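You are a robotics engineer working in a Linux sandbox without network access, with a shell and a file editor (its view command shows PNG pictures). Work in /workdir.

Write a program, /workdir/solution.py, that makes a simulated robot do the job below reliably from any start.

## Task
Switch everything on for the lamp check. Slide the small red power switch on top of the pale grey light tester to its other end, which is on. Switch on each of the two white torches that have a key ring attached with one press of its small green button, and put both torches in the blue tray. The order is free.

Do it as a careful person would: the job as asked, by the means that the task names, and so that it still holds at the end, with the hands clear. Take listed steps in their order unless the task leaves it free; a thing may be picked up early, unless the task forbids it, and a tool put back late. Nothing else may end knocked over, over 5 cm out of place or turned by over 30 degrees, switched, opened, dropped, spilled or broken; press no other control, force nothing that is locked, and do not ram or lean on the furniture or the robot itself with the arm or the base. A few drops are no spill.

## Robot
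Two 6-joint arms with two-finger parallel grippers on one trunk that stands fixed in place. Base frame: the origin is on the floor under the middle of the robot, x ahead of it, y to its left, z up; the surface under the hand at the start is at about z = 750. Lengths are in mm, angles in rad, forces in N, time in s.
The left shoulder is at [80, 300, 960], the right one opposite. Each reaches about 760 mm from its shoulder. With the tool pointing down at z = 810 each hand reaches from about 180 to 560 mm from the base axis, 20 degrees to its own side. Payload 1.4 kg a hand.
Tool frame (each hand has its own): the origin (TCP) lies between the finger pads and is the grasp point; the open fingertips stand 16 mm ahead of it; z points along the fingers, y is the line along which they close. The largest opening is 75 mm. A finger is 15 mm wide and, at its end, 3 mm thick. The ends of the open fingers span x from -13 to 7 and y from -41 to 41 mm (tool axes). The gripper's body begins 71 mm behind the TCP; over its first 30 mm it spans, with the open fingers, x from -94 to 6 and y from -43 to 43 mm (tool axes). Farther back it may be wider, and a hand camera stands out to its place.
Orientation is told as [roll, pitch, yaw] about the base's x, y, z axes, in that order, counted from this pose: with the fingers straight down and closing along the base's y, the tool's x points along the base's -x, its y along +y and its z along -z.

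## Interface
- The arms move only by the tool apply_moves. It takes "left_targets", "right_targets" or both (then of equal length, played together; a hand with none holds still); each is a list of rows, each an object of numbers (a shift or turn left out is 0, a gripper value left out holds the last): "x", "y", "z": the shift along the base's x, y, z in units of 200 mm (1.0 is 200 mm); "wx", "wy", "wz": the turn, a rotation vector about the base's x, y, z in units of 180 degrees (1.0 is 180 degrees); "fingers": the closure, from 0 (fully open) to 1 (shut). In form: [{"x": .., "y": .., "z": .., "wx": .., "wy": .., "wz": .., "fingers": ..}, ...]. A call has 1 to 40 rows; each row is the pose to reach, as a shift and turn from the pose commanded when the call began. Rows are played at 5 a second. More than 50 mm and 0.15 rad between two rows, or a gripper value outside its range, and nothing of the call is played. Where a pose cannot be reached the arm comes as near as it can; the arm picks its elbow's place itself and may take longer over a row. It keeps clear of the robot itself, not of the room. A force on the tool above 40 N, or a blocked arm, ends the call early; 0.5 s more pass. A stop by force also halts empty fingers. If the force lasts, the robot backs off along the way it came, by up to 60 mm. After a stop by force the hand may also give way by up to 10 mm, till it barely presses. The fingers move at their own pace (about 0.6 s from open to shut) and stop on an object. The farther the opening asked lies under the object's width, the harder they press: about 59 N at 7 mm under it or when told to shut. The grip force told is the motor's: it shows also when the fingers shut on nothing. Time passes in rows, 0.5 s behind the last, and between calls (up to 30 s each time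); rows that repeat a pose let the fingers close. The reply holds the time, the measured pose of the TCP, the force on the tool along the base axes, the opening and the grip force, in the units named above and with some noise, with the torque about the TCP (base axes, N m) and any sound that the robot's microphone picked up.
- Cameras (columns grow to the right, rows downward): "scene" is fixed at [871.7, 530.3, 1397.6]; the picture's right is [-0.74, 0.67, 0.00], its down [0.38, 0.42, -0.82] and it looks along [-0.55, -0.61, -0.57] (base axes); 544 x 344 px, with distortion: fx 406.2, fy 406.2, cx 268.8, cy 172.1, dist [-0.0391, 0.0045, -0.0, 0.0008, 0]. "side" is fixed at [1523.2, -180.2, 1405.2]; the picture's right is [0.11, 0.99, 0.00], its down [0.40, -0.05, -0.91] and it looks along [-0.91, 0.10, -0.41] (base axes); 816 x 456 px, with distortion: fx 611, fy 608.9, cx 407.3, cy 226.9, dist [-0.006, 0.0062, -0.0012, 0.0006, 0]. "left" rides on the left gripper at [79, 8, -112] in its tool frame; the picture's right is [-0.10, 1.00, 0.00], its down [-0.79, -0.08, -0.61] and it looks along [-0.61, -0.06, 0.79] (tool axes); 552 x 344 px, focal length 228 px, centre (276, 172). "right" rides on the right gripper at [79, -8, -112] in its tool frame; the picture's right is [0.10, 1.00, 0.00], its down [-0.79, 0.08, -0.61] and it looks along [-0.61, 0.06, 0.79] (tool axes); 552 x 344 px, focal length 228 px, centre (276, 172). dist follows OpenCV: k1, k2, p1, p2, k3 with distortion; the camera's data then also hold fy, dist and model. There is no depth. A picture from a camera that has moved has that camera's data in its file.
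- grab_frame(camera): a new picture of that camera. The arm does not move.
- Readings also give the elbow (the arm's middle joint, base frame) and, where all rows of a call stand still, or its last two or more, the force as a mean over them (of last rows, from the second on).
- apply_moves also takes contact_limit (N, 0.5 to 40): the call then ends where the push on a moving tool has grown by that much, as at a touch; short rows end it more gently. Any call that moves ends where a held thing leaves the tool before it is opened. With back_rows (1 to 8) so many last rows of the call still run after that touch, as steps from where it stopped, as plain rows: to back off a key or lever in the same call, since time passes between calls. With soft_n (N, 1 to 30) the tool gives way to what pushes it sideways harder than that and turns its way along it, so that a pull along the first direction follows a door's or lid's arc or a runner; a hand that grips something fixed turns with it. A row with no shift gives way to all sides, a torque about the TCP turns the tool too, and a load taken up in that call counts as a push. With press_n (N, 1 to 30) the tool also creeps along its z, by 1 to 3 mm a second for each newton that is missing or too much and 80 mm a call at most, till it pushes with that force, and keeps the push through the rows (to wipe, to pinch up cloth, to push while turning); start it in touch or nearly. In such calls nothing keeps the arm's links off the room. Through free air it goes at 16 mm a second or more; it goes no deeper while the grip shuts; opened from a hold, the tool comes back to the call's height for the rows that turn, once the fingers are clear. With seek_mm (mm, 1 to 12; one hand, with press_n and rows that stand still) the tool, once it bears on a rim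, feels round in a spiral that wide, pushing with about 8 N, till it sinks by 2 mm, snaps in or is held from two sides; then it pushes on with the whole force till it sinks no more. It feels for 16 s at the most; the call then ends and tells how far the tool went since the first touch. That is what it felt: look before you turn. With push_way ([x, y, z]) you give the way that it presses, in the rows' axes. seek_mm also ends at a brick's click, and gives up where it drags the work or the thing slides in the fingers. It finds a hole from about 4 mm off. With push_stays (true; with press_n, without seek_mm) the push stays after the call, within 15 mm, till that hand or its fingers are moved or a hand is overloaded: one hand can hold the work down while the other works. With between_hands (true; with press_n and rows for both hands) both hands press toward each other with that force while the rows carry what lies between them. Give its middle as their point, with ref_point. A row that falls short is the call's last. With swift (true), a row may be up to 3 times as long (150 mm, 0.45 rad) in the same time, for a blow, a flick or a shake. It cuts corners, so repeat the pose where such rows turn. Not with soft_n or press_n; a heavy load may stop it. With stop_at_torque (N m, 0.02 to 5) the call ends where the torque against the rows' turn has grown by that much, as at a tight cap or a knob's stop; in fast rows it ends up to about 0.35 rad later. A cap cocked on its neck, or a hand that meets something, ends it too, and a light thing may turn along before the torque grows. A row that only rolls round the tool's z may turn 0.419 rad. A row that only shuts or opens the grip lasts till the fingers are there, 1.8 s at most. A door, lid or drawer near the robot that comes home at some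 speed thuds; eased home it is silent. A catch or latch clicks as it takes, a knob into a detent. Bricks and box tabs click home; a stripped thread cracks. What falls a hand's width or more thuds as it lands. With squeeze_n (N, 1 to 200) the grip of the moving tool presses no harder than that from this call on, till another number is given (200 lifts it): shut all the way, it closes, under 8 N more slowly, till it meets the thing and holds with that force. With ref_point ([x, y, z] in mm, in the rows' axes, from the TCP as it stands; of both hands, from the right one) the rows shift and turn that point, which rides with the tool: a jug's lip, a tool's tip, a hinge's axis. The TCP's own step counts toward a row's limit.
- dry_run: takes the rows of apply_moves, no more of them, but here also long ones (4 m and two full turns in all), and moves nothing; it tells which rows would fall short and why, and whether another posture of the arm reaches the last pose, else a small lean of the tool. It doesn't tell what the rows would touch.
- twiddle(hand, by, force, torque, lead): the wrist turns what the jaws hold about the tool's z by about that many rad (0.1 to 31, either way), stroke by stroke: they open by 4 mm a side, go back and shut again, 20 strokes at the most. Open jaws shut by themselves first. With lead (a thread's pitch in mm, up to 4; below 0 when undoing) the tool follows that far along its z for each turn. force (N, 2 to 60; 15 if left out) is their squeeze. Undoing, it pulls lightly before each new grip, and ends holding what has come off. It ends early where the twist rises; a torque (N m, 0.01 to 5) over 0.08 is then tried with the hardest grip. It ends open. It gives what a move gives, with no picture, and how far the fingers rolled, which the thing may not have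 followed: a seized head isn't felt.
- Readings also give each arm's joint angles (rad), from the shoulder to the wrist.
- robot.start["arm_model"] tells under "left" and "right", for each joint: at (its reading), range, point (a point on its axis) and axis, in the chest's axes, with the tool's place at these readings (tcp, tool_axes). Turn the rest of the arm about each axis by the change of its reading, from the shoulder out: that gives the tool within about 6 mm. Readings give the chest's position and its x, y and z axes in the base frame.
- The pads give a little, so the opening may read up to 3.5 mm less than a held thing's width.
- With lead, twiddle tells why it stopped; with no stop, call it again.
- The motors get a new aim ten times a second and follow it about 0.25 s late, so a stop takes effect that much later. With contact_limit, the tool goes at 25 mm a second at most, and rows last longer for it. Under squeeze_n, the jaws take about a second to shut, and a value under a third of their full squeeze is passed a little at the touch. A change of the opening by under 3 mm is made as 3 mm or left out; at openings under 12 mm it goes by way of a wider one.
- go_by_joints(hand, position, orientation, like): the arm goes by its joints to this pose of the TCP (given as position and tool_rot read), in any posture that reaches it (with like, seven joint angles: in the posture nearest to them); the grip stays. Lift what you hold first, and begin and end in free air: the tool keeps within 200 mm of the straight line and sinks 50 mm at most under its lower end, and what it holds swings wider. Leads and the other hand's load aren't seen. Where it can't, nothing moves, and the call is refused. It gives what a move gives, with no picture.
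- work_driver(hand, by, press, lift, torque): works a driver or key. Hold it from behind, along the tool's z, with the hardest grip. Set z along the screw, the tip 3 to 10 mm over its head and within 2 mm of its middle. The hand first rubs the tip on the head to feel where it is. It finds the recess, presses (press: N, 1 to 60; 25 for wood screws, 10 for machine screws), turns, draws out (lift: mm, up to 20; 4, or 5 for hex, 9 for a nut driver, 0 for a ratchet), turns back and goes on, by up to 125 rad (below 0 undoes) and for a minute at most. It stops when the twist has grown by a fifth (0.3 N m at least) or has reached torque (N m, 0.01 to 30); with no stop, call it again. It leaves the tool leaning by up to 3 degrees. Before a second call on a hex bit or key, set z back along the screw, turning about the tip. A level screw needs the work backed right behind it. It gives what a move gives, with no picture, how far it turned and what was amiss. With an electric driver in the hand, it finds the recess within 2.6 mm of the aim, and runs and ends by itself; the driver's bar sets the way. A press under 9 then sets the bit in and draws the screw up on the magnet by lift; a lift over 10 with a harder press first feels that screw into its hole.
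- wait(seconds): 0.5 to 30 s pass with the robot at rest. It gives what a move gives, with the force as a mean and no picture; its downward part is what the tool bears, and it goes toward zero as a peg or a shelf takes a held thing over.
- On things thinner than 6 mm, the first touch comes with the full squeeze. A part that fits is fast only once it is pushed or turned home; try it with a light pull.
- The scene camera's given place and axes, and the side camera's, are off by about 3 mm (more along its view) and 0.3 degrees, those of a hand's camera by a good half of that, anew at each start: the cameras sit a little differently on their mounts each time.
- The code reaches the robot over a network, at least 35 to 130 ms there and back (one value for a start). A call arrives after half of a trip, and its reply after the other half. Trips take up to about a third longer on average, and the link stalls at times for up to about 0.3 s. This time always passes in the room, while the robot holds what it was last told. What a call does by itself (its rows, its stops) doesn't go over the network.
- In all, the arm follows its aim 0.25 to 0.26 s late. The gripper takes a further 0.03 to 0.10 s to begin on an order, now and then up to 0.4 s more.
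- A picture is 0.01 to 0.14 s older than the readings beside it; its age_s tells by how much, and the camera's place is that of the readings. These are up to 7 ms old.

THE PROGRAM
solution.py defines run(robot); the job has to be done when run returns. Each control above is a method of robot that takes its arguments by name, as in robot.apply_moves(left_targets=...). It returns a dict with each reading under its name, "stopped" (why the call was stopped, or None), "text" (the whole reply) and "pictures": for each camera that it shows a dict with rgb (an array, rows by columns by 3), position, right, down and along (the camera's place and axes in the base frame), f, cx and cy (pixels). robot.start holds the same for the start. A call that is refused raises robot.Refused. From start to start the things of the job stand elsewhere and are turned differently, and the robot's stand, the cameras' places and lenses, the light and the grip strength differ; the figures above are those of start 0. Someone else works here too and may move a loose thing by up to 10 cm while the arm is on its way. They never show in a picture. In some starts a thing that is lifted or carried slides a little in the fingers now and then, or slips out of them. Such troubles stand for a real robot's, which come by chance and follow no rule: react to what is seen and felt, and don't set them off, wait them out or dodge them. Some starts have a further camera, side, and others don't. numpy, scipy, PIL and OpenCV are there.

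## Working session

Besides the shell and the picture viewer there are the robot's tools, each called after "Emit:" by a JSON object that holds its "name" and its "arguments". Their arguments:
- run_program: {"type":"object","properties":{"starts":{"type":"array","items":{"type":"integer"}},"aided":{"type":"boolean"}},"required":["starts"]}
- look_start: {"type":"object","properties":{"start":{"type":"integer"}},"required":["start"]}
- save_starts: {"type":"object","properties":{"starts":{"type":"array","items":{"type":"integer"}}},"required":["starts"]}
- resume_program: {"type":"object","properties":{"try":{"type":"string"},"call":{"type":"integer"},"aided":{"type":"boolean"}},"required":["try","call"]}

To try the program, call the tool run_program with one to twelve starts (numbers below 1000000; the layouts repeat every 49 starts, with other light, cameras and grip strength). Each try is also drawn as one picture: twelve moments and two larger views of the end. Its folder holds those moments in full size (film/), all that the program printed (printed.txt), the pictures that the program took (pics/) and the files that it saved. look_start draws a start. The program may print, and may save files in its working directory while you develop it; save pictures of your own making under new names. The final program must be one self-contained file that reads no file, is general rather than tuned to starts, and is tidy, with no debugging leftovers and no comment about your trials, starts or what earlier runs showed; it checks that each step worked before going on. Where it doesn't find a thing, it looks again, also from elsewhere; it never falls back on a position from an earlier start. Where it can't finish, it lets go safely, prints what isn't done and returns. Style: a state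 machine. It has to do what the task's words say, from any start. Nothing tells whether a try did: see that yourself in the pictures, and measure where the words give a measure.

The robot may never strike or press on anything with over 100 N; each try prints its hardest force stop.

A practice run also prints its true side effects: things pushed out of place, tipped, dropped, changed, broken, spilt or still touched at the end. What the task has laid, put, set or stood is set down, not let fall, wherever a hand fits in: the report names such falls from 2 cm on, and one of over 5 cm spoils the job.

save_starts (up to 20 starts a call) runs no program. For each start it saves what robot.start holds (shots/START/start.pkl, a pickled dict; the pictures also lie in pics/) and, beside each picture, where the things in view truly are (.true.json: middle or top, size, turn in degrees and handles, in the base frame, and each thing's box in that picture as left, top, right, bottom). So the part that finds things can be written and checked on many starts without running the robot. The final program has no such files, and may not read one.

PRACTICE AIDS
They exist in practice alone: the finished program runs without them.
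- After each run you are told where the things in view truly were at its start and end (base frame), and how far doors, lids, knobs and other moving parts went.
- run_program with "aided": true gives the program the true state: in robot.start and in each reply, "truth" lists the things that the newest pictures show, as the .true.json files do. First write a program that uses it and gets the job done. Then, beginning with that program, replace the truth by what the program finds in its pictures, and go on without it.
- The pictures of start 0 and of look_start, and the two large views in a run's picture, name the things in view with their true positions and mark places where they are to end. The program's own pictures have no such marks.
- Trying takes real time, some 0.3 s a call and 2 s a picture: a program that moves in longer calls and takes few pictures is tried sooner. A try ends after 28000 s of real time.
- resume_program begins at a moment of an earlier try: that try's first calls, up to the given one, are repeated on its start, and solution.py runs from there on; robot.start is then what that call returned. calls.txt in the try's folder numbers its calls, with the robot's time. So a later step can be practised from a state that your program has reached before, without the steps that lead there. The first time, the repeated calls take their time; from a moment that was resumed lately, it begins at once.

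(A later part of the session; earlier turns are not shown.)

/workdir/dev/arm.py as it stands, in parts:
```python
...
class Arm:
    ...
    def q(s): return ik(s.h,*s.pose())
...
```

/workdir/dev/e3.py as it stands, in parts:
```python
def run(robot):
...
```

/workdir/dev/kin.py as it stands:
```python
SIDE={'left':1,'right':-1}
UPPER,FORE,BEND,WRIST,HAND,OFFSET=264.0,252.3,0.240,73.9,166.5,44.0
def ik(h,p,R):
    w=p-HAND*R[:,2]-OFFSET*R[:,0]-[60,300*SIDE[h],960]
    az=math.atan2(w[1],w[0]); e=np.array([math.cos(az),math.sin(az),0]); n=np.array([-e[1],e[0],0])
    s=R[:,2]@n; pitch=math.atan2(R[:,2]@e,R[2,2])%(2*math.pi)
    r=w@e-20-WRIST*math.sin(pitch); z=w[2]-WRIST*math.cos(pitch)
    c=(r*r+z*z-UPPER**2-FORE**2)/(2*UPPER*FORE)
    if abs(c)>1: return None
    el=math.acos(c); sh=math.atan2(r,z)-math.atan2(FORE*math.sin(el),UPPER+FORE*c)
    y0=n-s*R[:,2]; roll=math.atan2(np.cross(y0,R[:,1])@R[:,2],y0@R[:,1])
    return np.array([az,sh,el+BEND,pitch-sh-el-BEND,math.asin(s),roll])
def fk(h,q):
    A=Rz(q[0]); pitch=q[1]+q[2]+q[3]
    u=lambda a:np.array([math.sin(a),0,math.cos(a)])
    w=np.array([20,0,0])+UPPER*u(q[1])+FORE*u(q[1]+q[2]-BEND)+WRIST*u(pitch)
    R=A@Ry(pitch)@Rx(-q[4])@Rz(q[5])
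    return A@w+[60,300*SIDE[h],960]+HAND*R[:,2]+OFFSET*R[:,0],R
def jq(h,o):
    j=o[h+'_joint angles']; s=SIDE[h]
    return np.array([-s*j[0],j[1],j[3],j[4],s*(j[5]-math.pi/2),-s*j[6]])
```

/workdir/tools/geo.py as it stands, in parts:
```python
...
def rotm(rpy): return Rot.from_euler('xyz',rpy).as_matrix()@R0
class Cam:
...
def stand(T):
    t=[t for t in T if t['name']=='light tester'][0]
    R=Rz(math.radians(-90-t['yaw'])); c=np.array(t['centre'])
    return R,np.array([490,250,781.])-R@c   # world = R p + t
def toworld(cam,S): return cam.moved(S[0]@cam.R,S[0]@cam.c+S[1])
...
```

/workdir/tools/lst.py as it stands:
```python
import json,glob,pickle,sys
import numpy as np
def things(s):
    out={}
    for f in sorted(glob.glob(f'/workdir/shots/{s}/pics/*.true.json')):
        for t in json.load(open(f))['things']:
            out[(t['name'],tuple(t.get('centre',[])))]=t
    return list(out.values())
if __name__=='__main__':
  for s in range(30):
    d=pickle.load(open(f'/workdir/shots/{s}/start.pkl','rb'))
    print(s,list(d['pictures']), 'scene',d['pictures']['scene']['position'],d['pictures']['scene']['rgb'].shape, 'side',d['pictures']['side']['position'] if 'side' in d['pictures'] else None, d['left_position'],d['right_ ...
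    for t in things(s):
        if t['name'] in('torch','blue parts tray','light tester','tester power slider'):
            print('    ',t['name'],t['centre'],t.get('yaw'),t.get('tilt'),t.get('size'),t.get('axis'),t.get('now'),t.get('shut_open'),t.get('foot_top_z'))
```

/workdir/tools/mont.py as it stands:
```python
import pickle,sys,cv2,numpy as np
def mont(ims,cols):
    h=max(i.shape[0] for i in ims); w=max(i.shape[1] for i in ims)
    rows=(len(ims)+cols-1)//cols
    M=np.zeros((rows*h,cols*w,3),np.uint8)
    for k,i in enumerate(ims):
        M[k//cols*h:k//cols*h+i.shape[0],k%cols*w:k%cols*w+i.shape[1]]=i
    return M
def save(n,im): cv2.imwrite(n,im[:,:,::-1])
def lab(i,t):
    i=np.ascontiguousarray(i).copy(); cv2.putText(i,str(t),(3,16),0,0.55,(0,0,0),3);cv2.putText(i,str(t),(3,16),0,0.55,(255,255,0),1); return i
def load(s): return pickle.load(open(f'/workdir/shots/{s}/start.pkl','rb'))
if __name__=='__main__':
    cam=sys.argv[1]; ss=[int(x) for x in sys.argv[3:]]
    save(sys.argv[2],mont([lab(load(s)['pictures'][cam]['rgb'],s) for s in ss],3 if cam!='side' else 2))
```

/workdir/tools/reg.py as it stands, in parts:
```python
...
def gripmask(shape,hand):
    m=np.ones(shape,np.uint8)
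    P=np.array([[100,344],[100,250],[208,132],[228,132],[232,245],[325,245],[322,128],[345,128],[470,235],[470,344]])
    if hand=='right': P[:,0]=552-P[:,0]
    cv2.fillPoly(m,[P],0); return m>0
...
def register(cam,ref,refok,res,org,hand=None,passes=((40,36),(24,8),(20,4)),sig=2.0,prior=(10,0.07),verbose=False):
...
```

```bash
cd /workdir; cat > /tmp/m.py <<'E'
exec(open('/workdir/dev/base.py').read()); exec(open('/workdir/dev/kin.py').read())
import sys; sys.path.insert(0,'/workdir/tools')
from geo import Cam
np.set_printoptions(suppress=True,linewidth=170)
out,S=pickle.load(open('/workdir/tools/orbit.pkl','rb'))
log=pickle.load(open('/workdir/runs/005_start5/log.pkl','rb'))
L=[]
for n,k,o in log:
    if 'left_position' in o: last=o
    if n=='grab_frame': L.append(last)
for (h,c),o in zip(out,L):
    if h!='right': continue
    s=SIDE[h]; M=np.array([[-0.0975*s,0.9952,0],[-0.7869,-0.077*s,-0.6122],[-0.6093,-0.0597*s,0.7907]]).T
    m=np.array([79,8*s,-112])+[-1.6,1.3,-0.4]
    R=S[0].T@c.R@np.linalg.inv(M); u,_,v=np.linalg.svd(R);R=u@v; p=S[0].T@(c.c-S[1])-R@m-[0.5,-2,0.2]
    pr=np.array(o[h+'_position']); q=ik(h,pr,rotm(o[h+'_tool_rot'])); qt=ik(h,p,R)
    print(q.round(2),((qt-q)*1000).round(0) if qt is not None else None,(p-pr).round(1))
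E
python3 /tmp/m.py
```

```text
[0.22 0.65 1.81 0.72 0.25 1.43] [ -5.  16. -24.  32.  -3.  15.] [ 0.8 -2.  -0.7]
[0.4  0.61 1.86 0.69 0.02 1.63] [-16.  17. -19.  28.  -2.   9.] [ 1.3 -6.1 -2.2]
[ 0.67  0.66  1.68  0.97 -0.49  1.93] [-18.  12. -11.  13.  -7.   5.] [ 3.5 -7.2 -1.6]
[0.29 0.87 1.39 1.   0.2  0.97] [ -5.  22. -37.  37.  -4.  15.] [ 1.9 -1.9 -0.2]
[0.42 0.73 1.64 0.79 0.02 1.11] [-13.  20. -27.  35.  -3.  10.] [ 1.3 -5.  -1.4]
[ 0.67  0.56  1.88  0.59 -0.52  1.33] [-19.  15. -12.  19.  -1.   0.] [ 2.1 -7.8 -3. ]
[0.39 1.11 0.91 1.31 0.13 0.57] [ -6.  41. -73.  56.  -7.  16.] [ 2.5 -2.4 -0.3]
[0.47 0.83 1.47 0.87 0.02 0.65] [-14.  22. -30.  36.  -3.  10.] [ 1.3 -5.6 -1.5]
[ 0.65  0.47  2.04  0.25 -0.38  0.74] [-19.  16. -12.  21.   3.   0.] [ 1.2 -7.7 -4.3]
[0.53 1.31 0.54 1.48 0.04 0.19] [  -8.   93. -179.  106.   -9.   15.] [ 2.7 -3.4 -0.9]
[0.55 0.87 1.35 0.97 0.01 0.2 ] [-15.  26. -36.  39.  -5.  12.] [ 1.9 -6.1 -1.5]
[ 0.61  0.43  2.13  0.09 -0.13  0.23] [-19.  16. -10.  23.   4.   1.] [ 0.3 -7.9 -5. ]
[ 0.66  1.3   0.55  1.5  -0.05 -0.19] [ -15.   77. -138.   87.   -8.   16.] [ 3.4 -6.5 -1.8]
[ 0.64  0.87  1.37  0.94 -0.01 -0.24] [-11.  25. -32.  37.  -7.  11.] [ 1.1 -5.7 -1.7]
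[ 0.57  0.43  2.13  0.08  0.15 -0.27] [-12.  19. -19.  36.   0.   3.] [-0.9 -5.8 -5. ]
[ 0.79  1.1   0.94  1.3  -0.13 -0.59] [-16.  33. -44.  40. -11.  13.] [ 3.8 -7.7 -2. ]
[ 0.71  0.82  1.49  0.86 -0.02 -0.69] [-12.  24. -28.  36.  -9.  10.] [ 1.1 -7.1 -2.2]
[ 0.53  0.48  2.03  0.28  0.39 -0.79] [-10.  21. -23.  42.  -6.   5.] [-1.2 -5.8 -4.2]
[ 0.9   0.85  1.43  0.99 -0.21 -1.  ] [-18.  19. -13.  20. -12.  11.] [ 3.8 -9.2 -3. ]
[ 0.77  0.71  1.67  0.78 -0.02 -1.16] [-13.  21. -19.  31. -10.   9.] [ 0.8 -8.  -2.8]
[ 0.51  0.57  1.86  0.61  0.52 -1.37] [ -9.  21. -25.  42.  -9.   8.] [-1.1 -6.1 -2.9]
[ 0.96  0.6   1.87  0.68 -0.24 -1.48] [-22.  16.  -6.  21. -11.   5.] [  3.7 -11.3  -3.2]
[ 0.78  0.59  1.88  0.69 -0.02 -1.67] [-14.  18. -13.  27. -13.   7.] [ 1.3 -9.  -2.8]
[ 0.52  0.67  1.66  0.99  0.49 -1.97] [ -9.  18. -23.  32. -12.  13.] [ 1.  -6.  -1.4]
```

```bash
cd /workdir; mkdir -p src; cat > src/10_core.py <<'E'
import copy
import math

import cv2
import numpy as np
from scipy.optimize import least_squares
from scipy.spatial.transform import Rotation

# ---------------------------------------------------------------- geometry (mm, rad)

BENCH_Z = 750.0
UP = np.array([0.0, 0.0, 1.0])
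TOOL_DOWN = np.diag([-1.0, 1.0, -1.0])
SIDE = {"left": 1, "right": -1}
rad = math.radians


def rot_x(a):
    c, s = math.cos(a), math.sin(a)
    return np.array([[1, 0, 0], [0, c, -s], [0, s, c]])


def rot_y(a):
    c, s = math.cos(a), math.sin(a)
    return np.array([[c, 0, s], [0, 1, 0], [-s, 0, c]])


def rot_z(a):
    c, s = math.cos(a), math.sin(a)
    return np.array([[c, -s, 0], [s, c, 0], [0, 0, 1]])


def to_rotvec(R):
    return Rotation.from_matrix(R).as_rotvec()


def from_rotvec(v):
    return Rotation.from_rotvec(v).as_matrix()


def norm(v):
    return float(np.linalg.norm(v))


def wrap(a):
    return (a + math.pi) % (2 * math.pi) - math.pi


def heading(a):
    return np.array([math.cos(a), math.sin(a), 0.0])


def tool_axes(yaw, pitch=0.0, roll=0.0):
    """Fingers down, camera behind; pitch leans the fingers forward, roll to the left."""
    return rot_z(yaw) @ rot_x(roll) @ rot_y(-pitch) @ TOOL_DOWN


def plane_grid(x0, y0, rows, cols, step, z):
    xs, ys = np.meshgrid(x0 + step * np.arange(rows), y0 + step * np.arange(cols), indexing="ij")
    return np.stack([xs, ys, np.full_like(xs, z, float)], -1)


def blur(a, sigma):
    return cv2.GaussianBlur(np.asarray(a, np.float32), (0, 0), sigma)


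def grow(mask, pixels):
    disc = cv2.getStructuringElement(cv2.MORPH_ELLIPSE, (2 * pixels + 1,) * 2)
    return cv2.dilate(mask.astype(np.uint8), disc) > 0


def sample(image, uv):
    """Values of an image at an array (a, b, 2) of pixel positions."""
    uv = uv.astype(np.float32)
    return cv2.remap(image, uv[..., 0], uv[..., 1], cv2.INTER_LINEAR)


# ---------------------------------------------------------------- arm kinematics

UPPER_ARM, FOREARM, ELBOW_BEND, WRIST, HAND, HAND_OFFSET = 264.0, 252.3, 0.240, 73.9, 166.5, 44.0
JOINT_LOW = np.array([-1.9, -0.5, 0.55, -1.3, -1.25, -1.88])
JOINT_HIGH = np.array([1.9, 1.85, 2.75, 1.36, 1.25, 1.88])


def shoulder(hand):
    return np.array([60.0, 300.0 * SIDE[hand], 960.0])


def inverse(hand, p, R):
    """Joint angles for a tool pose, or None if it is out of reach."""
    w = p - HAND * R[:, 2] - HAND_OFFSET * R[:, 0] - shoulder(hand)
    azimuth = math.atan2(w[1], w[0])
    out, across = heading(azimuth), heading(azimuth + math.pi / 2)
    lean = float(np.clip(R[:, 2] @ across, -1, 1))
    pitch = math.atan2(R[:, 2] @ out, R[2, 2]) % (2 * math.pi)
    r, z = w @ out - 20 - WRIST * math.sin(pitch), w[2] - WRIST * math.cos(pitch)
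    c = (r * r + z * z - UPPER_ARM ** 2 - FOREARM ** 2) / (2 * UPPER_ARM * FOREARM)
    if abs(c) > 1:
        return None
    elbow = math.acos(c)
    lift = math.atan2(r, z) - math.atan2(FOREARM * math.sin(elbow), UPPER_ARM + FOREARM * c)
    roll = math.atan2(-across @ R[:, 0], across @ R[:, 1])
    return np.array([azimuth, lift, elbow + ELBOW_BEND, pitch - lift - elbow - ELBOW_BEND,
                     math.asin(lean), -roll])


def arm_points(hand, q):
    """Shoulder, elbow and the two wrist joints."""
    angles = [math.pi / 2, q[1], q[1] + q[2] - ELBOW_BEND, q[1] + q[2] + q[3]]
    links = [[n * math.sin(a), 0, n * math.cos(a)] for n, a in zip((20, UPPER_ARM, FOREARM, WRIST), angles)]
    return np.cumsum(links, 0) @ rot_z(q[0]).T + shoulder(hand)


def forward(hand, q):
    R = rot_z(q[0]) @ rot_y(q[1] + q[2] + q[3]) @ rot_x(-q[4]) @ rot_z(q[5])
    return arm_points(hand, q)[-1] + HAND * R[:, 2] + HAND_OFFSET * R[:, 0], R


def joint_margin(hand, p, R):
    """How far the pose is inside the comfortable joint ranges; negative outside."""
    q = inverse(hand, p, R)
    return -1.0 if q is None else float(np.minimum(q - JOINT_LOW, JOINT_HIGH - q).min())


# ---------------------------------------------------------------- cameras

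class View:
    """A picture with its camera; `hidden` marks the pixels that the own gripper covers."""

    def __init__(self, picture):
        self.rgb = np.asarray(picture["rgb"])
        self.c = np.array(picture["position"], float)
        axes = np.array([picture["right"], picture["down"], picture["along"]], float).T
        self.R = Rotation.from_matrix(axes).as_matrix()
        self.f = np.array([picture["f"], picture.get("fy", picture["f"])], float)
        self.centre = np.array([picture["cx"], picture["cy"]], float) - 0.5
        self.dist = np.array(picture.get("dist", [0.0] * 5), float)
        self.hidden = np.zeros(self.rgb.shape[:2], bool)

    def placed(self, c, R):
        view = copy.copy(self)
        view.c, view.R = c, R
        return view

    def project(self, points):
        q = (np.asarray(points, float) - self.c) @ self.R
        depth = np.maximum(q[..., 2], 1.0)
        x, y = q[..., 0] / depth, q[..., 1] / depth
        if self.dist.any():
            k1, k2, p1, p2, k3 = self.dist
            r = np.minimum(x * x + y * y, 2.0)
            k = 1 + r * (k1 + r * (k2 + r * k3))
            x, y = x * k + 2 * p1 * x * y + p2 * (r + 2 * x * x), y * k + p1 * (r + 2 * y * y) + 2 * p2 * x * y
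        return np.stack([x, y], -1) * self.f + self.centre

    def on_plane(self, uv, z):
        """The points at height z that these pixels show."""
        n = (np.asarray(uv, float) - self.centre) / self.f
        if self.dist.any():
            n = cv2.undistortPoints(n.reshape(-1, 1, 2), np.eye(3), self.dist).reshape(n.shape)
        ray = np.concatenate([n, np.ones(n.shape[:-1] + (1,))], -1) @ self.R.T
        return self.c + ray * ((z - self.c[2]) / np.minimum(ray[..., 2:], -1e-3))

    def shows(self, uv, border=1):
        """Whether pixels lie in the picture and clear of the gripper."""
        rows, cols = self.hidden.shape
        u, v = uv[..., 0], uv[..., 1]
        inside = (u >= border) & (u <= cols - 1 - border) & (v >= border) & (v <= rows - 1 - border)
        return inside & ~self.hidden[np.clip(v, 0, rows - 1).round().astype(int),
                                     np.clip(u, 0, cols - 1).round().astype(int)]

    def pixel_size(self, points):
        """Millimetres of a level surface per pixel at these points."""
        d = np.asarray(points, float) - self.c
        return np.sqrt(np.maximum(d @ self.R[:, 2], 1) ** 3 / np.maximum(-d[..., 2], 1)) / self.f[0]


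E
cat > src/20_bench.py <<'E'
# ---------------------------------------------------------------- camera pose from the bench's print

class BenchMap:
    """A top view of the print on the bench, built from the pictures of this run.

    The joint readings place a hand camera only roughly; matching its picture with
    this map gives its true pose.
    """

    STEP = 1.5

    def __init__(self):
        self.grid = plane_grid(60, -660, 540, 880, self.STEP, BENCH_Z)
        self.total = np.zeros(self.grid.shape[:2], np.float32)
        self.weight = np.zeros_like(self.total)

    def _window(self, view):
        """The part of the map that a view can show sharply."""
        reach = 2.2 * (view.c[2] - BENCH_Z)
        middle = view.c[:2] + 0.6 * reach * view.R[:2, 2]
        lo = np.maximum((middle - reach - self.grid[0, 0, :2]) / self.STEP, 0).astype(int)
        hi = np.maximum((middle + reach - self.grid[0, 0, :2]) / self.STEP, 1).astype(int)
        return slice(lo[0], hi[0]), slice(lo[1], hi[1])

    def _flatten(self, view, grid):
        """The print's contrast on the grid, and where it is seen."""
        rgb = blur(view.rgb, 0.5)
        r, g, b = np.moveaxis(rgb, -1, 0)
        things = (rgb.min(2) > 165) | (b > 1.6 * r + 15) | (g > 1.2 * np.maximum(r, b) + 5) | (r > 2 * g + 10)
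        uv = view.project(grid)
        ray = grid - view.c
        seen = view.shows(uv) & (sample(grow(things, 2).astype(np.float32), uv) < 0.01)
        seen &= -ray[..., 2] > 0.33 * np.linalg.norm(ray, axis=-1)
        ink = sample((r - b) / (rgb.mean(2) + 40), uv)
        wide = 15 / self.STEP
        return (ink - blur(ink * seen, wide) / (blur(seen, wide) + 1e-3)) * seen, seen

    def add(self, view):
        window = self._window(view)
        ink, seen = self._flatten(view, self.grid[window])
        weight = seen / (view.pixel_size(self.grid[window]) ** 2 + 2)
        # Things off the bench's plane would blur the map: a view counts where it agrees with it.
        old, new = blur(self.total[window] / (self.weight[window] + 1e-6), 1.5), blur(ink, 1.5)
        agreement = blur(old * new, 8) / np.sqrt(blur(old * old, 8) * blur(new * new, 8) + 1e-8)
        weight *= np.where(self.weight[window] > 0, np.clip(agreement / 0.4 - 1, 0.15, 1) ** 2, 1)
        self.total[window] += weight * ink
        self.weight[window] += weight

    def _matches(self, view, half, radius, sigma):
        """Pairs of bench points: where the view puts a patch, and where the map has it."""
        window = self._window(view)
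        grid, known = self.grid[window], self.weight[window] > 0
        ink, seen = self._flatten(view, grid)
        ink = blur(ink, sigma / self.STEP)
        reference = blur(self.total[window] / (self.weight[window] + 1e-6), sigma / self.STEP)
        h, r = int(half / self.STEP), math.ceil(radius / self.STEP)
        offsets = np.arange(-h, h)
        here, there = [], []
        for i in range(h + r, ink.shape[0] - h - r, h):
            for j in range(h + r, ink.shape[1] - h - r, h):
                box = slice(i - h, i + h), slice(j - h, j + h)
                patch = ink[box]
                if seen[box].mean() < 0.65 or known[box].mean() < 0.6 or patch.std() < 0.008:
                    continue
                fit = cv2.matchTemplate(reference[i - h - r:i + h + r, j - h - r:j + h + r], patch,
                                        cv2.TM_CCOEFF_NORMED)
                _, best, _, (b, a) = cv2.minMaxLoc(fit)
                if best < 0.5 or min(a, b) == 0 or max(a, b) == 2 * r:
                    continue
                shift = [k - r + 0.5 * (lo - hi) / (lo + hi - 2 * best - 1e-9)
                         for k, lo, hi in ((a, fit[a - 1, b], fit[a + 1, b]), (b, fit[a, b - 1], fit[a, b + 1]))]
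                energy = patch * patch / (patch * patch).sum()
                middle = grid[i, j] + self.STEP * np.array([energy.sum(1) @ offsets, energy.sum(0) @ offsets, 0])
                here.append(middle)
                there.append(middle + self.STEP * np.array(shift + [0]))
        return np.array(here), np.array(there)

    def locate(self, view, spread=(8.0, 0.06), search=36):
        """The view at its true pose, or None. spread: the given pose's error (mm, rad)."""
        start, x = view, np.zeros(6)
        scale = np.repeat(spread, 3)
        rng = np.random.default_rng(0)

        def pose(x):
            return start.c + x[:3] * scale[:3], from_rotvec(x[3:] * scale[3:]) @ start.R

        for half, radius, sigma, tolerance in ((36, search, 3.0, 4.0), (27, 9, 2.0, 2.0), (21, 4, 1.5, 1.5)):
            here, there = self._matches(view, half, radius, sigma)
            if len(here) < 8:
                return None
            rays = (here - view.c) @ view.R
            size = np.maximum(view.pixel_size(here), 1)[:, None] ** 0.5

            def misses(x):
                c, R = pose(x)
                d = rays @ R.T
                return (c + d * ((BENCH_Z - c[2]) / np.minimum(d[:, 2:], -1)) - there)[:, :2] / size

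            if radius == search:
                e0 = misses(x)
                J = np.stack([(misses(x + 0.1 * e) - e0) / 0.1 for e in np.eye(6)], -1)
                picks = rng.integers(len(here), size=(400, 4))
                A, y = J[picks].reshape(400, 8, 6), e0[picks].reshape(400, 8, 1)
                trials = -np.linalg.solve(A.swapaxes(1, 2) @ A + np.eye(6), A.swapaxes(1, 2) @ y)[..., 0]
                errors = np.linalg.norm(e0 + np.einsum("nij,tj->tni", J, trials), axis=-1)
                x = trials[np.argmax((errors < tolerance).sum(1) - 0.1 * (trials ** 2).sum(1))]
            x = least_squares(lambda x: np.r_[misses(x).ravel(), 0.3 * x], x, loss="cauchy",
                              f_scale=tolerance / 2).x
            view = start.placed(*pose(x))
        good = np.linalg.norm(misses(x), axis=1) < 1.0
        if good.sum() < max(15, 0.45 * len(good)) or np.linalg.eigvalsh(np.cov(here[good, :2].T))[0] < 20 ** 2:
            return None
        return view


E
cat > /tmp/m.py <<'E'
import sys,time; sys.path.insert(0,'/workdir/tools')
import reg as G_; from mont import *; from lst import things
for f in ('10_core','20_bench'): exec(open(f'/workdir/src/{f}.py').read())
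np.set_printoptions(suppress=True,linewidth=170)
ref,ok=pickle.load(open('/workdir/tools/map.pkl','rb'))
q=np.array([.3,.7,1.5,.8,.3,1.1]); print(inverse('left',*forward('left',q)))
for s in range(0,30,2):
    d=load(s); S=G_.stand(things(s)); m=BenchMap(); m.add(View(d['pictures']['scene']))
    for h in ('left','right'):
        v=View(d['pictures'][h]); v.hidden=~G_.gripmask(v.hidden.shape,h)
        t=time.time(); k=m.locate(v); t=time.time()-t
        p=dict(d['pictures'][h]);p['cx']-=.5;p['cy']-=.5
        g,n,e=G_.register(G_.toworld(G_.Cam(p),S),ref[::2,::2].copy(),ok[::2,::2],2.0,(G_.X0,G_.Y0),hand=h)
        if k is None: print(s,h,'fail'); continue
        print(s,h,round(t,2),(S[0]@k.c+S[1]-g.c).round(1),np.degrees(to_rotvec(S[0]@k.R@g.R.T)).round(2))
E
python3 /tmp/m.py
```

```text
[0.3 0.7 1.5 0.8 0.3 1.1]
0 left 0.28 [-5.4  2.2  1.9] [ 0.01  0.01 -0.19]
0 right 0.28 [-7.6 -3.3  2.4] [ 0.03  0.02 -0.13]
2 left fail
2 right 0.26 [-0.3  4.5 -0.9] [-0.01  0.08 -0.19]
4 left 0.26 [ 3.6  3.7 -1.4] [-0.03  0.01  0.29]
4 right 0.27 [ 8.   7.4 -2.5] [ 0.02 -0.05  0.38]
6 left fail
6 right 0.29 [-2.2 -3.4  0.4] [-0.04 -0.03 -0.08]
8 left 0.27 [ 5.5 -0.1 -0.5] [ 0.02 -0.   -0.01]
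8 right 0.24 [ 6.2  1.3 -1.1] [0.05 0.04 0.07]
10 left 0.31 [-2.6 -5.2  1.6] [-0.08  0.11 -0.36]
10 right 0.28 [ -6.9 -12.    3.7] [-0.01  0.15 -0.22]
12 left 0.31 [-10.    7.    0.2] [-0.08  0.04  0.14]
12 right 0.26 [-6.7  5.6 -0.4] [0.05 0.07 0.24]
14 left 0.26 [-1.3  5.6 -0. ] [ 0.16 -0.11  0.17]
14 right 0.3 [ 0.9  9.  -1.2] [0.02 0.03 0.03]
16 left 0.26 [-4.7 -1.4  0.2] [ 0.03 -0.02 -0.06]
16 right 0.27 [-5.8 -2.4  0.6] [ 0.01 -0.   -0.08]
18 left 0.31 [-4.2 -3.8  0.7] [ 0.02 -0.08  0.66]
18 right 0.29 [ 3.7 -5.3 -0.1] [ 0.03 -0.08  0.7 ]
20 left 0.29 [ 6.8 -7.1 -1.6] [-0.05  0.01  0.1 ]
20 right 0.29 [ 8.1 -5.3 -0.4] [0.02 0.09 0.19]
22 left 0.28 [ 7.1  6.5 -2.3] [-0.02 -0.01 -0.03]
22 right 0.3 [ 8.7 13.1 -2.8] [-0.02  0.08  0.07]
24 left 0.3 [-0.7 -4.3  1. ] [-0.07  0.01 -0.  ]
24 right 0.28 [-0.9 -9.9  3.1] [-0.01  0.09  0.06]
26 left 0.28 [3.6 1.  0.2] [-0.02 -0.01 -0.29]
26 right 0.27 [ 0.6 -0.8  0.9] [ 0.01  0.04 -0.24]
28 left 0.26 [-2.9 -1.5 -1. ] [ 0.08 -0.04  0.3 ]
28 right 0.26 [ 1.2  3.1 -2.1] [-0.  -0.   0.3]
```

```bash
cd /workdir; cat > src/30_hand.py <<'E'
# ---------------------------------------------------------------- the gripper in its own camera

FULL_OPENING = 75.0
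# Edges of a finger as the hand camera sees them: tool x, distance outward from the pad, tool z.
FINGER_INNER = np.array([[4.4, -0.1, 14.7], [-5.1, 0.0, 15.0], [-12.6, 0.3, 7.7], [-20.1, 0.5, -0.3],
                         [-27.1, 0.8, -9.6], [-33.1, 1.2, -16.3]])
FINGER_OUTER = np.array([[5.4, 4.0, 11.7], [4.4, 5.5, 7.7], [3.9, 6.8, 2.7], [3.9, 7.7, -2.3],
                         [5.2, 7.8, -9.0], [7.4, 9.4, -19.9], [7.9, 12.0, -27.3], [8.5, 15.7, -37.8]])
FINGER_ROOT = np.array([[9.0, 24.0, -55.0], [9.0, 0.0, -55.0], [-50.0, 2.0, -45.0], [-50.0, 24.0, -55.0]])


def finger(edge, sign, opening):
    return (edge + [0, opening / 2, 0]) * [1, sign, 1]


class Mount:
    """Where a hand's camera sits in the tool frame, refined from the fingers' outline."""

    SHIFTS = np.arange(-12, 12.01, 0.25)

    def __init__(self, hand):
        s = SIDE[hand]
        self.nominal = np.array([79.0, 8.0 * s, -112.0])
        self.c = self.nominal
        axes = [[-0.0975 * s, 0.9952, 0], [-0.7869, -0.077 * s, -0.6122], [-0.6093, -0.0597 * s, 0.7907]]
        self.R = Rotation.from_matrix(np.array(axes).T).as_matrix()
        self.evidence = []

    def learn(self, view):
        """Takes in a picture with the fingers fully open."""
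        view = view.placed(self.nominal, self.R)
        points, normals = [], []
        for sign in (-1, 1):
            for edge, outward in ((FINGER_INNER, -sign), (FINGER_OUTER, sign)):
                corners = finger(edge, sign, FULL_OPENING)
                for a, b in zip(corners, corners[1:]):
                    du, dv = view.project(b) - view.project(a)
                    points += [a + (b - a) * t for t in (0.125, 0.375, 0.625, 0.875)]
                    normals += [np.array([dv, -du]) * np.sign(dv) * outward / math.hypot(du, dv)] * 4
        points, normals = np.array(points), np.array(normals)
        uv = view.project(points)
        colours = sample(blur(np.sqrt(view.rgb.astype(np.float32)), 0.7),
                         uv[:, None] + normals[:, None] * self.SHIFTS[:, None])
        step = np.linalg.norm(np.roll(colours, -3, 1) - np.roll(colours, 3, 1), axis=2)
        step[:, :3] = step[:, -3:] = 0
        edge = np.maximum(step - np.maximum.reduce([np.roll(step, k, 1) for k in (12, 16, 20)]), 0)
        self.evidence.append(edge / (edge.max(1, keepdims=True) + 0.5))
        edge, rows = np.mean(self.evidence, 0), np.arange(len(points))
        J = np.stack([((view.placed(self.nominal + e, self.R).project(points) - uv) * normals).sum(1)
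                      for e in np.eye(3)])
        best = np.zeros(3)
        for span, pitch in ((5.0, 0.5), (0.8, 0.1)):
            line = np.arange(-span, span + 0.01, pitch)
            trials = best + np.stack(np.meshgrid(line, line, line), -1).reshape(-1, 3)
            k = np.clip((trials @ J - self.SHIFTS[0]) / 0.25, 0, len(self.SHIFTS) - 1.01)
            i = k.astype(int)
            score = (edge[rows, i] * (i + 1 - k) + edge[rows, i + 1] * (k - i)).mean(1)
            best = trials[np.argmax(score - 0.0005 * (trials ** 2).sum(1))]
        self.c = self.nominal + best

    def view(self, picture, p, R, opening):
        """The picture as taken from the tool pose (p, R)."""
        view = View(picture).placed(self.c, self.R)
        hidden = np.zeros(view.hidden.shape, np.uint8)
        for sign in (-1, 1):
            corners = view.project(finger(np.vstack([FINGER_INNER, FINGER_OUTER, FINGER_ROOT]), sign, opening))
            cv2.fillConvexPoly(hidden, cv2.convexHull(corners.round().astype(np.int32)), 1)
        body = [[x, y, z] for x, z in ((5, -58), (-40, -100)) for y in (-opening / 2 - 24, opening / 2 + 24)]
        cv2.fillConvexPoly(hidden, cv2.convexHull(view.project(body).round().astype(np.int32)), 1)
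        view.hidden = grow(hidden, 2)
        return view.placed(p + R @ self.c, R @ self.R)

    def tool_pose(self, view):
        R = view.R @ self.R.T
        return view.c - R @ self.c, R


E
cat > /tmp/m.py <<'E'
import sys,time; sys.path.insert(0,'/workdir/tools')
import reg as G_; from mont import *; from lst import things
for f in ('10_core','20_bench','30_hand'): exec(open(f'/workdir/src/{f}.py').read())
np.set_printoptions(suppress=True,linewidth=170)
ref,ok=pickle.load(open('/workdir/tools/map.pkl','rb'))
A=[];ims=[]
for s in range(0,30):
    d=load(s); S=G_.stand(things(s))
    for h in ('left','right'):
        M=Mount(h); M.learn(View(d['pictures'][h]))
        p=dict(d['pictures'][h]);p['cx']-=.5;p['cy']-=.5
        g,n,e=G_.register(G_.toworld(G_.Cam(p),S),ref[::2,::2].copy(),ok[::2,::2],2.0,(G_.X0,G_.Y0),hand=h)
        v=View(d['pictures'][h]).placed(S[0].T@(g.c-S[1]),S[0].T@g.R)
        A.append(M.tool_pose(v)[0]-d[h+'_position'])
        if s==1:
            v=M.view(d['pictures'][h],np.zeros(3),np.eye(3),75); im=v.rgb.copy(); im[v.hidden,0]=160; ims.append(im)
A=np.array(A); print(A[::2].mean(0),A[::2].std(0),A[1::2].mean(0),A[1::2].std(0)); print(A[:16].round(1).tolist())
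save('/workdir/v/a.png',mont(ims,2))
E
python3 /tmp/m.py
```

```text
[ 0.96200894 -2.01569302  0.14441198] [0.32860338 0.53372704 0.61550078] [ 0.82609572 -0.9694454   0.20114419] [0.40899701 0.61019047 0.49365608]
[[0.5, -1.9, 1.1], [1.2, -2.1, 0.1], [1.3, -2.4, -0.5], [0.6, -0.9, 1.2], [1.1, -0.9, -0.3], [1.0, -0.8, 0.5], [1.0, -1.8, 1.2], [0.9, -1.7, 0.0], [0.9, -1.3, -0.3], [0.7, -2.0, -1.1], [1.0, -1.4, 1.4], [0.4, -0.6, 0.6], [0.8, -2.6, -0.4], [0.7, -0.9, 0.7], [1.4, -2.3, -0.5], [1.0, -1.0, 0.0]]
```

View /workdir/v/a.png

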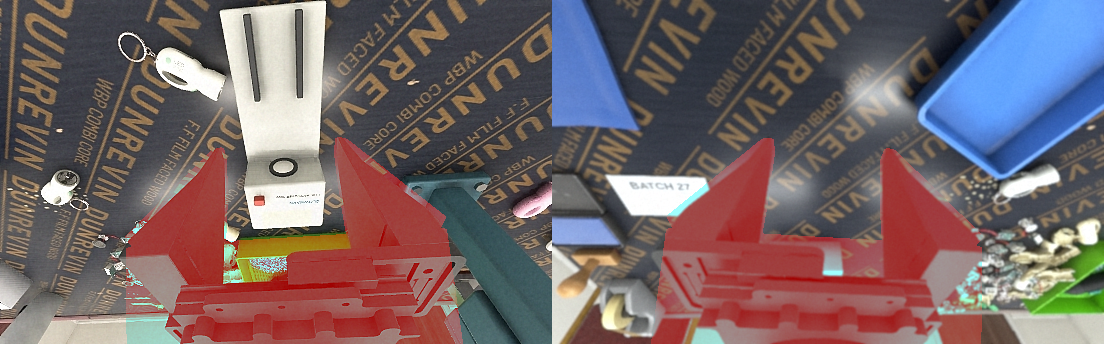

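```bash
cd /workdir; cat > src/40_torch.py <<'E'
# ---------------------------------------------------------------- the torch

# Cross-sections along the torch, head at +x and button at -y: x, left, right, half height, thickest at.
TORCH_SECTIONS = np.array([
    [-31.5, 3.2, -1.2, 3.7, 0.8], [-30, 8.5, -7.1, 5.5, 0.7], [-27, 12.4, -10.9, 8.1, 0.6],
    [-23, 15.1, -13.7, 10.4, 0.7], [-18, 16.3, -15.5, 12.7, 2.2], [-12, 16.4, -16.4, 14.2, 3.3],
    [-6, 16.4, -16.3, 14.4, 3.4], [0, 16.0, -15.4, 13.4, 3.3], [4, 15.4, -14.1, 11.1, 3.1],
    [8, 13.0, -12.7, 8.3, 3.1], [11, 12.7, -8.8, 10.7, 2.6], [14, 13.7, -9.8, 11.6, 2.4],
    [18, 14.7, -10.7, 12.5, 2.3], [24, 15.0, -11.0, 13.0, 2.3], [31.5, 15.2, -11.2, 13.2, 2.3]])
TORCH_Z = BENCH_Z + 12.2
BUTTON = np.array([7.6, -12.0, 0.0])


def torch_rings(xs, count):
    left, right, half, thickest = [np.interp(xs, TORCH_SECTIONS[:, 0], column)[:, None]
                                   for column in TORCH_SECTIONS.T[1:]]
    t = np.linspace(0, 2 * math.pi, count, endpoint=False)
    y = thickest + np.where(np.cos(t) > 0, left - thickest, thickest - right) * np.cos(t)
    return np.stack([xs[:, None] + 0 * y, y, half * np.sin(t)], -1)


FINE_RINGS = torch_rings(np.linspace(-31.5, 31.5, 43), 48)
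COARSE_RINGS = torch_rings(TORCH_SECTIONS[[0, 2, 4, 6, 8, 10, 12, 14], 0], 16)


def silhouette(rings_uv, shape):
    mask = np.zeros(shape, np.uint8)
    for pair in zip(rings_uv, rings_uv[1:]):
        cv2.fillConvexPoly(mask, cv2.convexHull((np.vstack(pair) * 16).astype(np.int32)), 1, shift=4)
    return mask


class TorchPose:
    """A torch lying on one of its flat sides; side is +1 with the button on its right, else -1."""

    def __init__(self, p, yaw, side=1):
        self.p, self.yaw, self.side = np.array(p, float), yaw, side

    def place(self, points):
        R = rot_z(self.yaw) @ rot_y(rad(-2.5)) @ rot_x(rad(-10) * self.side)
        return (np.asarray(points, float) * [1, self.side, 1]) @ R.T + self.p

    def shifted(self, d):
        return TorchPose(self.p + [d[0], d[1], d[3] if len(d) > 3 else 0], self.yaw + d[2] / 30, self.side)


def torch_outline(view, pose):
    """Model points on the torch's outline in this view, and the outline's normals."""
    uv = view.project(pose.place(FINE_RINGS))
    fine = 4 * (uv - uv.min((0, 1)) + 3)
    mask = silhouette(fine, (int(fine[..., 1].max()) + 12, int(fine[..., 0].max()) + 12))
    u, v = np.moveaxis(fine.round().astype(int), -1, 0)
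    on = cv2.distanceTransform(mask, cv2.DIST_L2, 5)[v, u] < 1.5
    dv, du = np.gradient(blur(mask, 5))
    normals = -np.stack([du[v, u], dv[v, u]], -1)[on]
    return FINE_RINGS[on], normals / (np.linalg.norm(normals, axis=1, keepdims=True) + 1e-9)


def track_torch(view, pose, searches=(6, 3, 2), free_height=False):
    """Fits the torch's outline to the picture. Gives the pose and the share of the outline that fits."""
    light = blur(view.rgb[..., 1:].mean(2), 0.6)
    for search in searches:
        points, normals = torch_outline(view, pose)
        uv = view.project(pose.place(points))
        t = np.arange(-search - 0.75, search + 0.76, 0.25)
        profile = sample(light, uv[:, None] + normals[:, None] * t[:, None])
        drop = profile[:, :-6] - profile[:, 6:]
        k = drop.argmax(1)
        visible = view.shows(uv, 3)
        found = visible & (drop.max(1) > 12) & (k > 0) & (k < drop.shape[1] - 1)
        if found.sum() < 25:
            return pose, 0.0
        edge = uv + normals * t[3:-3][k][:, None]

        def misses(d):
            return ((view.project(pose.shifted(d).place(points)) - edge) * normals).sum(1)[found]

        fit = least_squares(lambda d: np.r_[misses(d), 0.05 * d], np.zeros(4 if free_height else 3),
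                            loss="cauchy", f_scale=search / 4)
        close = np.abs(misses(fit.x)) < 1.0
        pose = pose.shifted(fit.x)
    return pose, close.sum() / max(visible.sum(), 0.6 * len(points))


def search_torch(view, near, radius, z=TORCH_Z):
    """Poses near a point whose silhouettes match the white of the picture, best first, with scores."""
    step, half = 1.5, 34
    n = half + math.ceil(radius / step)
    grid = plane_grid(near[0] - n * step, near[1] - n * step, 2 * n + 1, 2 * n + 1, step, z)
    uv = view.project(grid)
    seen = view.shows(uv)
    if seen.mean() < 0.3:
        return []
    light = sample(view.rgb.min(2).astype(np.float32), uv)
    dark = np.percentile(light[seen], 30)
    top = np.percentile(light[seen], 100 - 50 * 600 / seen.size)
    white = np.clip((light - dark) / max(top - dark, 50) * 2.5 - 0.8, 0, 1)
    white = np.where(seen, white, 0.3).astype(np.float32)
    ray = np.array([near[0], near[1], z]) - view.c
    found = []
    for yaw in np.radians(np.arange(0, 360, 10)):
        rings = TorchPose([0, 0, 0], yaw).place(COARSE_RINGS)
        flat = (ray + rings) * (ray[2] / (ray[2] + rings[..., 2:])) - ray
        inside = silhouette(flat[..., 1::-1] / step + half, (2 * half + 1,) * 2) > 0
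        rim = grow(inside, 4) & ~inside
        score = cv2.matchTemplate(white, (inside / inside.sum() - rim / rim.sum()).astype(np.float32), cv2.TM_CCORR)
        _, best, _, (j, i) = cv2.minMaxLoc(score)
        found.append((best, TorchPose(grid[i + half, j + half], yaw)))
    return sorted(found, key=lambda item: -item[0])


E
cat > src/60_arm.py <<'E'
# ---------------------------------------------------------------- the arms

class Trouble(Exception):
    """A step did not work."""


class Arm:
    """One arm with its camera. Poses given to it and told by it are true poses."""

    PLAY = np.array([2.0, 9.0, 4.0, 1.5, 1.5, 3.0]) * 1e-3

    def __init__(self, robot, hand, bench):
        self.robot, self.hand, self.bench = robot, hand, bench
        self.mount = Mount(hand)
        self.reply = robot.start
        self.aim = self.reading()
        self.shift, self.twist = np.zeros(3), np.eye(3)
        self.home = self.reading()

    def reading(self):
        roll, pitch, yaw = self.reply[self.hand + "_tool_rot"]
        return (np.array(self.reply[self.hand + "_position"], float),
                rot_z(yaw) @ rot_y(pitch) @ rot_x(roll) @ TOOL_DOWN)

    def pose(self):
        p, R = self.reading()
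        return p + self.shift, self.twist @ R

    def as_read(self, p, R):
        return np.asarray(p, float) - self.shift, self.twist.T @ R

    def opening(self):
        return self.reply[self.hand + "_width"]

    def view_of(self, picture):
        if self.opening() > FULL_OPENING - 0.5 and len(self.mount.evidence) < 8:
            self.mount.learn(View(picture))
        return self.mount.view(picture, *self.pose(), self.opening())

    def trust(self, view):
        """Takes a located view as the hand's true pose."""
        (p, R), (read_p, read_R) = self.mount.tool_pose(view), self.reading()
        self.shift, self.twist = p - read_p, R @ read_R.T

    def look(self):
        """A new picture; `located` tells whether the bench's print confirmed its pose."""
        view = self.view_of(self.robot.grab_frame(camera=self.hand)["pictures"][self.hand])
        located = self.bench.locate(view, (6.0, 0.03), 24) or self.bench.locate(view, (10.0, 0.08), 48)
        if located:
            view = located
            self.trust(view)
            self.bench.add(view)
        view.located = bool(located)
        return view

    def play(self, aims, opening=None, **options):
        """Plays a list of aims, which are poses as read. Tells why it was stopped, if it was."""
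        while aims:
            p0, R0 = self.aim
            rows = []
            for p, R in aims[:40]:
                turn = to_rotvec(R @ R0.T)
                if rows and norm(turn) > 2.5:
                    break
                row = dict(zip(("x", "y", "z", "wx", "wy", "wz"), np.r_[(p - p0) / 200, turn / math.pi].tolist()))
                if opening is not None:
                    row["fingers"] = float(np.clip(1 - opening / FULL_OPENING, 0, 1))
                rows.append(row)
            self.reply = self.robot.apply_moves(**{self.hand + "_targets": rows}, **options)
            if self.reply["stopped"]:
                self.aim = self.reading()
                return self.reply["stopped"]
            self.aim, aims = aims[len(rows) - 1], aims[len(rows):]
        return None

    def line_to(self, aim, step, hold=2):
        (p0, R0), (p, R) = self.aim, aim
        turn = to_rotvec(R @ R0.T)
        n = max(1, math.ceil(norm(p - p0) / step), math.ceil(norm(turn) / 0.1))
        return [(p0 + (p - p0) * i / n, from_rotvec(turn * i / n) @ R0) for i in list(range(1, n + 1)) + [n] * hold]

    def line(self, p, R, step=20, **options):
        return self.play(self.line_to(self.as_read(p, R), step), **options)

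    def joint(self, p, R):
        q0, q1 = inverse(self.hand, *self.aim), inverse(self.hand, *self.as_read(p, R))
        for n in range(1, 200):
            aims = [forward(self.hand, q0 + (q1 - q0) * i / n) for i in range(n + 1)]
            if all(norm(a[0] - b[0]) < 35 and norm(to_rotvec(a[1] @ b[1].T)) < 0.13 for a, b in zip(aims, aims[1:])):
                return self.play(aims[1:] + aims[-1:] * 2)

    def settle(self, p, R, tolerance=0.5, tries=8):
        """Works the joints' friction out of the last millimetres. Tells how far off it ends."""
        goal = self.as_read(p, R)
        wanted = inverse(self.hand, *goal)
        for i in range(tries):
            now = self.reading()
            if norm(now[0] - goal[0]) < tolerance and norm(to_rotvec(now[1] @ goal[1].T)) < 0.015:
                break
            q, aimed = inverse(self.hand, *now), inverse(self.hand, *self.aim)
            if wanted is None or q is None or aimed is None:
                break
            way = np.sign(wanted - q)
            slack = np.maximum(self.PLAY - (aimed - q) * way, 0) * (np.abs(wanted - q) > 0.001)
            lead = np.clip(aimed - q + slack * way, -0.03, 0.03)
            if self.play(self.line_to(forward(self.hand, wanted + lead), 10, hold=1)):
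                break
        print('   settle',i,(self.reading()[0]-goal[0]).round(1)) #DEV
        return norm(self.reading()[0] - goal[0])

    def grip(self, opening, force=200, hold=3):
        return self.play([self.aim] * hold, opening, squeeze_n=force)


def chart_bench(robot, arms, bench):
    """Starts the bench's map and gives the fixed cameras' views at their refined poses.

    At the start the hands are where they are read, which gives the map its scale and place.
    """
    pictures = robot.start["pictures"]
    fixed = {name: View(pictures[name]) for name in ("scene", "side") if name in pictures}
    rough = BenchMap()
    for i, view in enumerate(fixed.values()):
        rough.add((i and rough.locate(view, (4.0, 0.007), 30)) or view)
    anchors = []
    for arm in arms:
        view = rough.locate(arm.view_of(pictures[arm.hand]), (10.0, 0.08), 48)
        if view:
            anchors.append((arm, view, *arm.mount.tool_pose(view)))
    turn = np.eye(3)
    if len(anchors) == 2:
        seen, read = anchors[0][2] - anchors[1][2], arms[0].reading()[0] - arms[1].reading()[0]
        turn = rot_z(math.atan2(read[1], read[0]) - math.atan2(seen[1], seen[0]))
    for arm, view, p, R in anchors:
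        view = view.placed(arm.reading()[0] + turn @ (view.c - p), turn @ view.R)
        arm.trust(view)
        bench.add(view)
    for name, view in fixed.items():
        located = bench.locate(view, (3.0, 0.005), 24)
        print('chart',name,len(anchors),located and ((located.c-view.c).round(1),np.degrees(to_rotvec(located.R@view.R.T)).round(2))) #DEV
        fixed[name] = located or view
        bench.add(fixed[name])
    return fixed


E
cat > dev/logwrap.py <<'E'
import pickle
np.set_printoptions(suppress=True,linewidth=170)
class Logged:
    def __init__(s,r): s.r=r; s.start=r.start; s.Refused=r.Refused; s.log=[('start',{},r.start)]; s.truth=r.start.get('truth')
    def __getattr__(s,n):
        def f(**k):
            o=getattr(s.r,n)(**k); s.log.append((n,k,o))
            if o.get('truth'): s.truth=o['truth']
            x=[l for l in o.get('text','').split('\n') if not l.startswith(('time','left_','right_','chest','taken','left joints allow','right joints allow'))]
            if x: print('   >>',len(s.log)-1,n,x)
            return o
        return f
    def dump(s): pickle.dump(s.log,open('log.pkl','wb'))
E
cat > dev/e4.py <<'E'
def seek(arm,near,radius=20):
    v=arm.look()
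    c=search_torch(v,near,radius)
    a=c[0][1]; b=[p for s,p in c if abs(wrap(p.yaw-a.yaw))>2][0]
    best=max((track_torch(v,TorchPose(p.p,p.yaw,sd)) for p in (a,b) for sd in (1,-1)),key=lambda r:r[1])
    t,q=best; f,qf=track_torch(v,t,(2,2),True)
    print('torch',v.located,t.p.round(1),round(math.degrees(t.yaw),1),t.side,round(q,2),'free z',f.p[2].round(1),'fix',arm.shift.round(1),np.degrees(to_rotvec(arm.twist)).round(1))
    return t,v
def button(r):
    return [(t['now']) for t in (r.truth or []) if t['name']=='torch button']
def run(robot):
    r=Logged(robot)
    try:
        bench=BenchMap(); arms=[Arm(r,h,bench) for h in ('left','right')]
        chart_bench(r,arms,bench)
        A=arms[1]
        T=min([t for t in r.truth if t['name']=='torch'],key=lambda t:t['centre'][0]); print(T)
        t=TorchPose(T['centre'],rad(T['yaw']))
        def goal(t,x,dyaw,z,y=1.5):
            return np.r_[(t.p+rot_z(t.yaw)@[x,y,0])[:2],z],tool_axes(t.yaw+math.pi+rad(dyaw))
        p,R=goal(t,10,0,830); A.joint(p,R); t,v=seek(A,t.p)
        for x,dy,y in ((15,0,1),(13,0,1),(11,0,1),(9,0,1)):
            p,R=goal(t,x,dy,800,y); A.line(p,R,opening=48); A.settle(p,R,1.5); t,v=seek(A,t.p)
            p,R=goal(t,x,dy,773,y); A.line(p,R,10); A.settle(p,R); t,v=seek(A,t.p)
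            p,R=goal(t,x,dy,773,y); A.settle(p,R)
            for f in (3,8,15,30):
                A.grip(0,f,hold=8); print('x',x,'dy',dy,'force',f,'width',A.opening(),A.reply['right_finger_force'],button(r))
                if f in (3,30): t2,v=seek(A,t.p); print('   moved',(rot_z(-t.yaw)@(t2.p-t.p)).round(1),round(math.degrees(t2.yaw-t.yaw),1),button(r))
            A.grip(48,hold=4)
            p,R=goal(t,x,dy,800,y); A.line(p,R); t,v=seek(A,t.p)
    finally:
        r.dump()
E
cat src/*.py dev/logwrap.py dev/e4.py > solution.py
```

```text
(no output)
```

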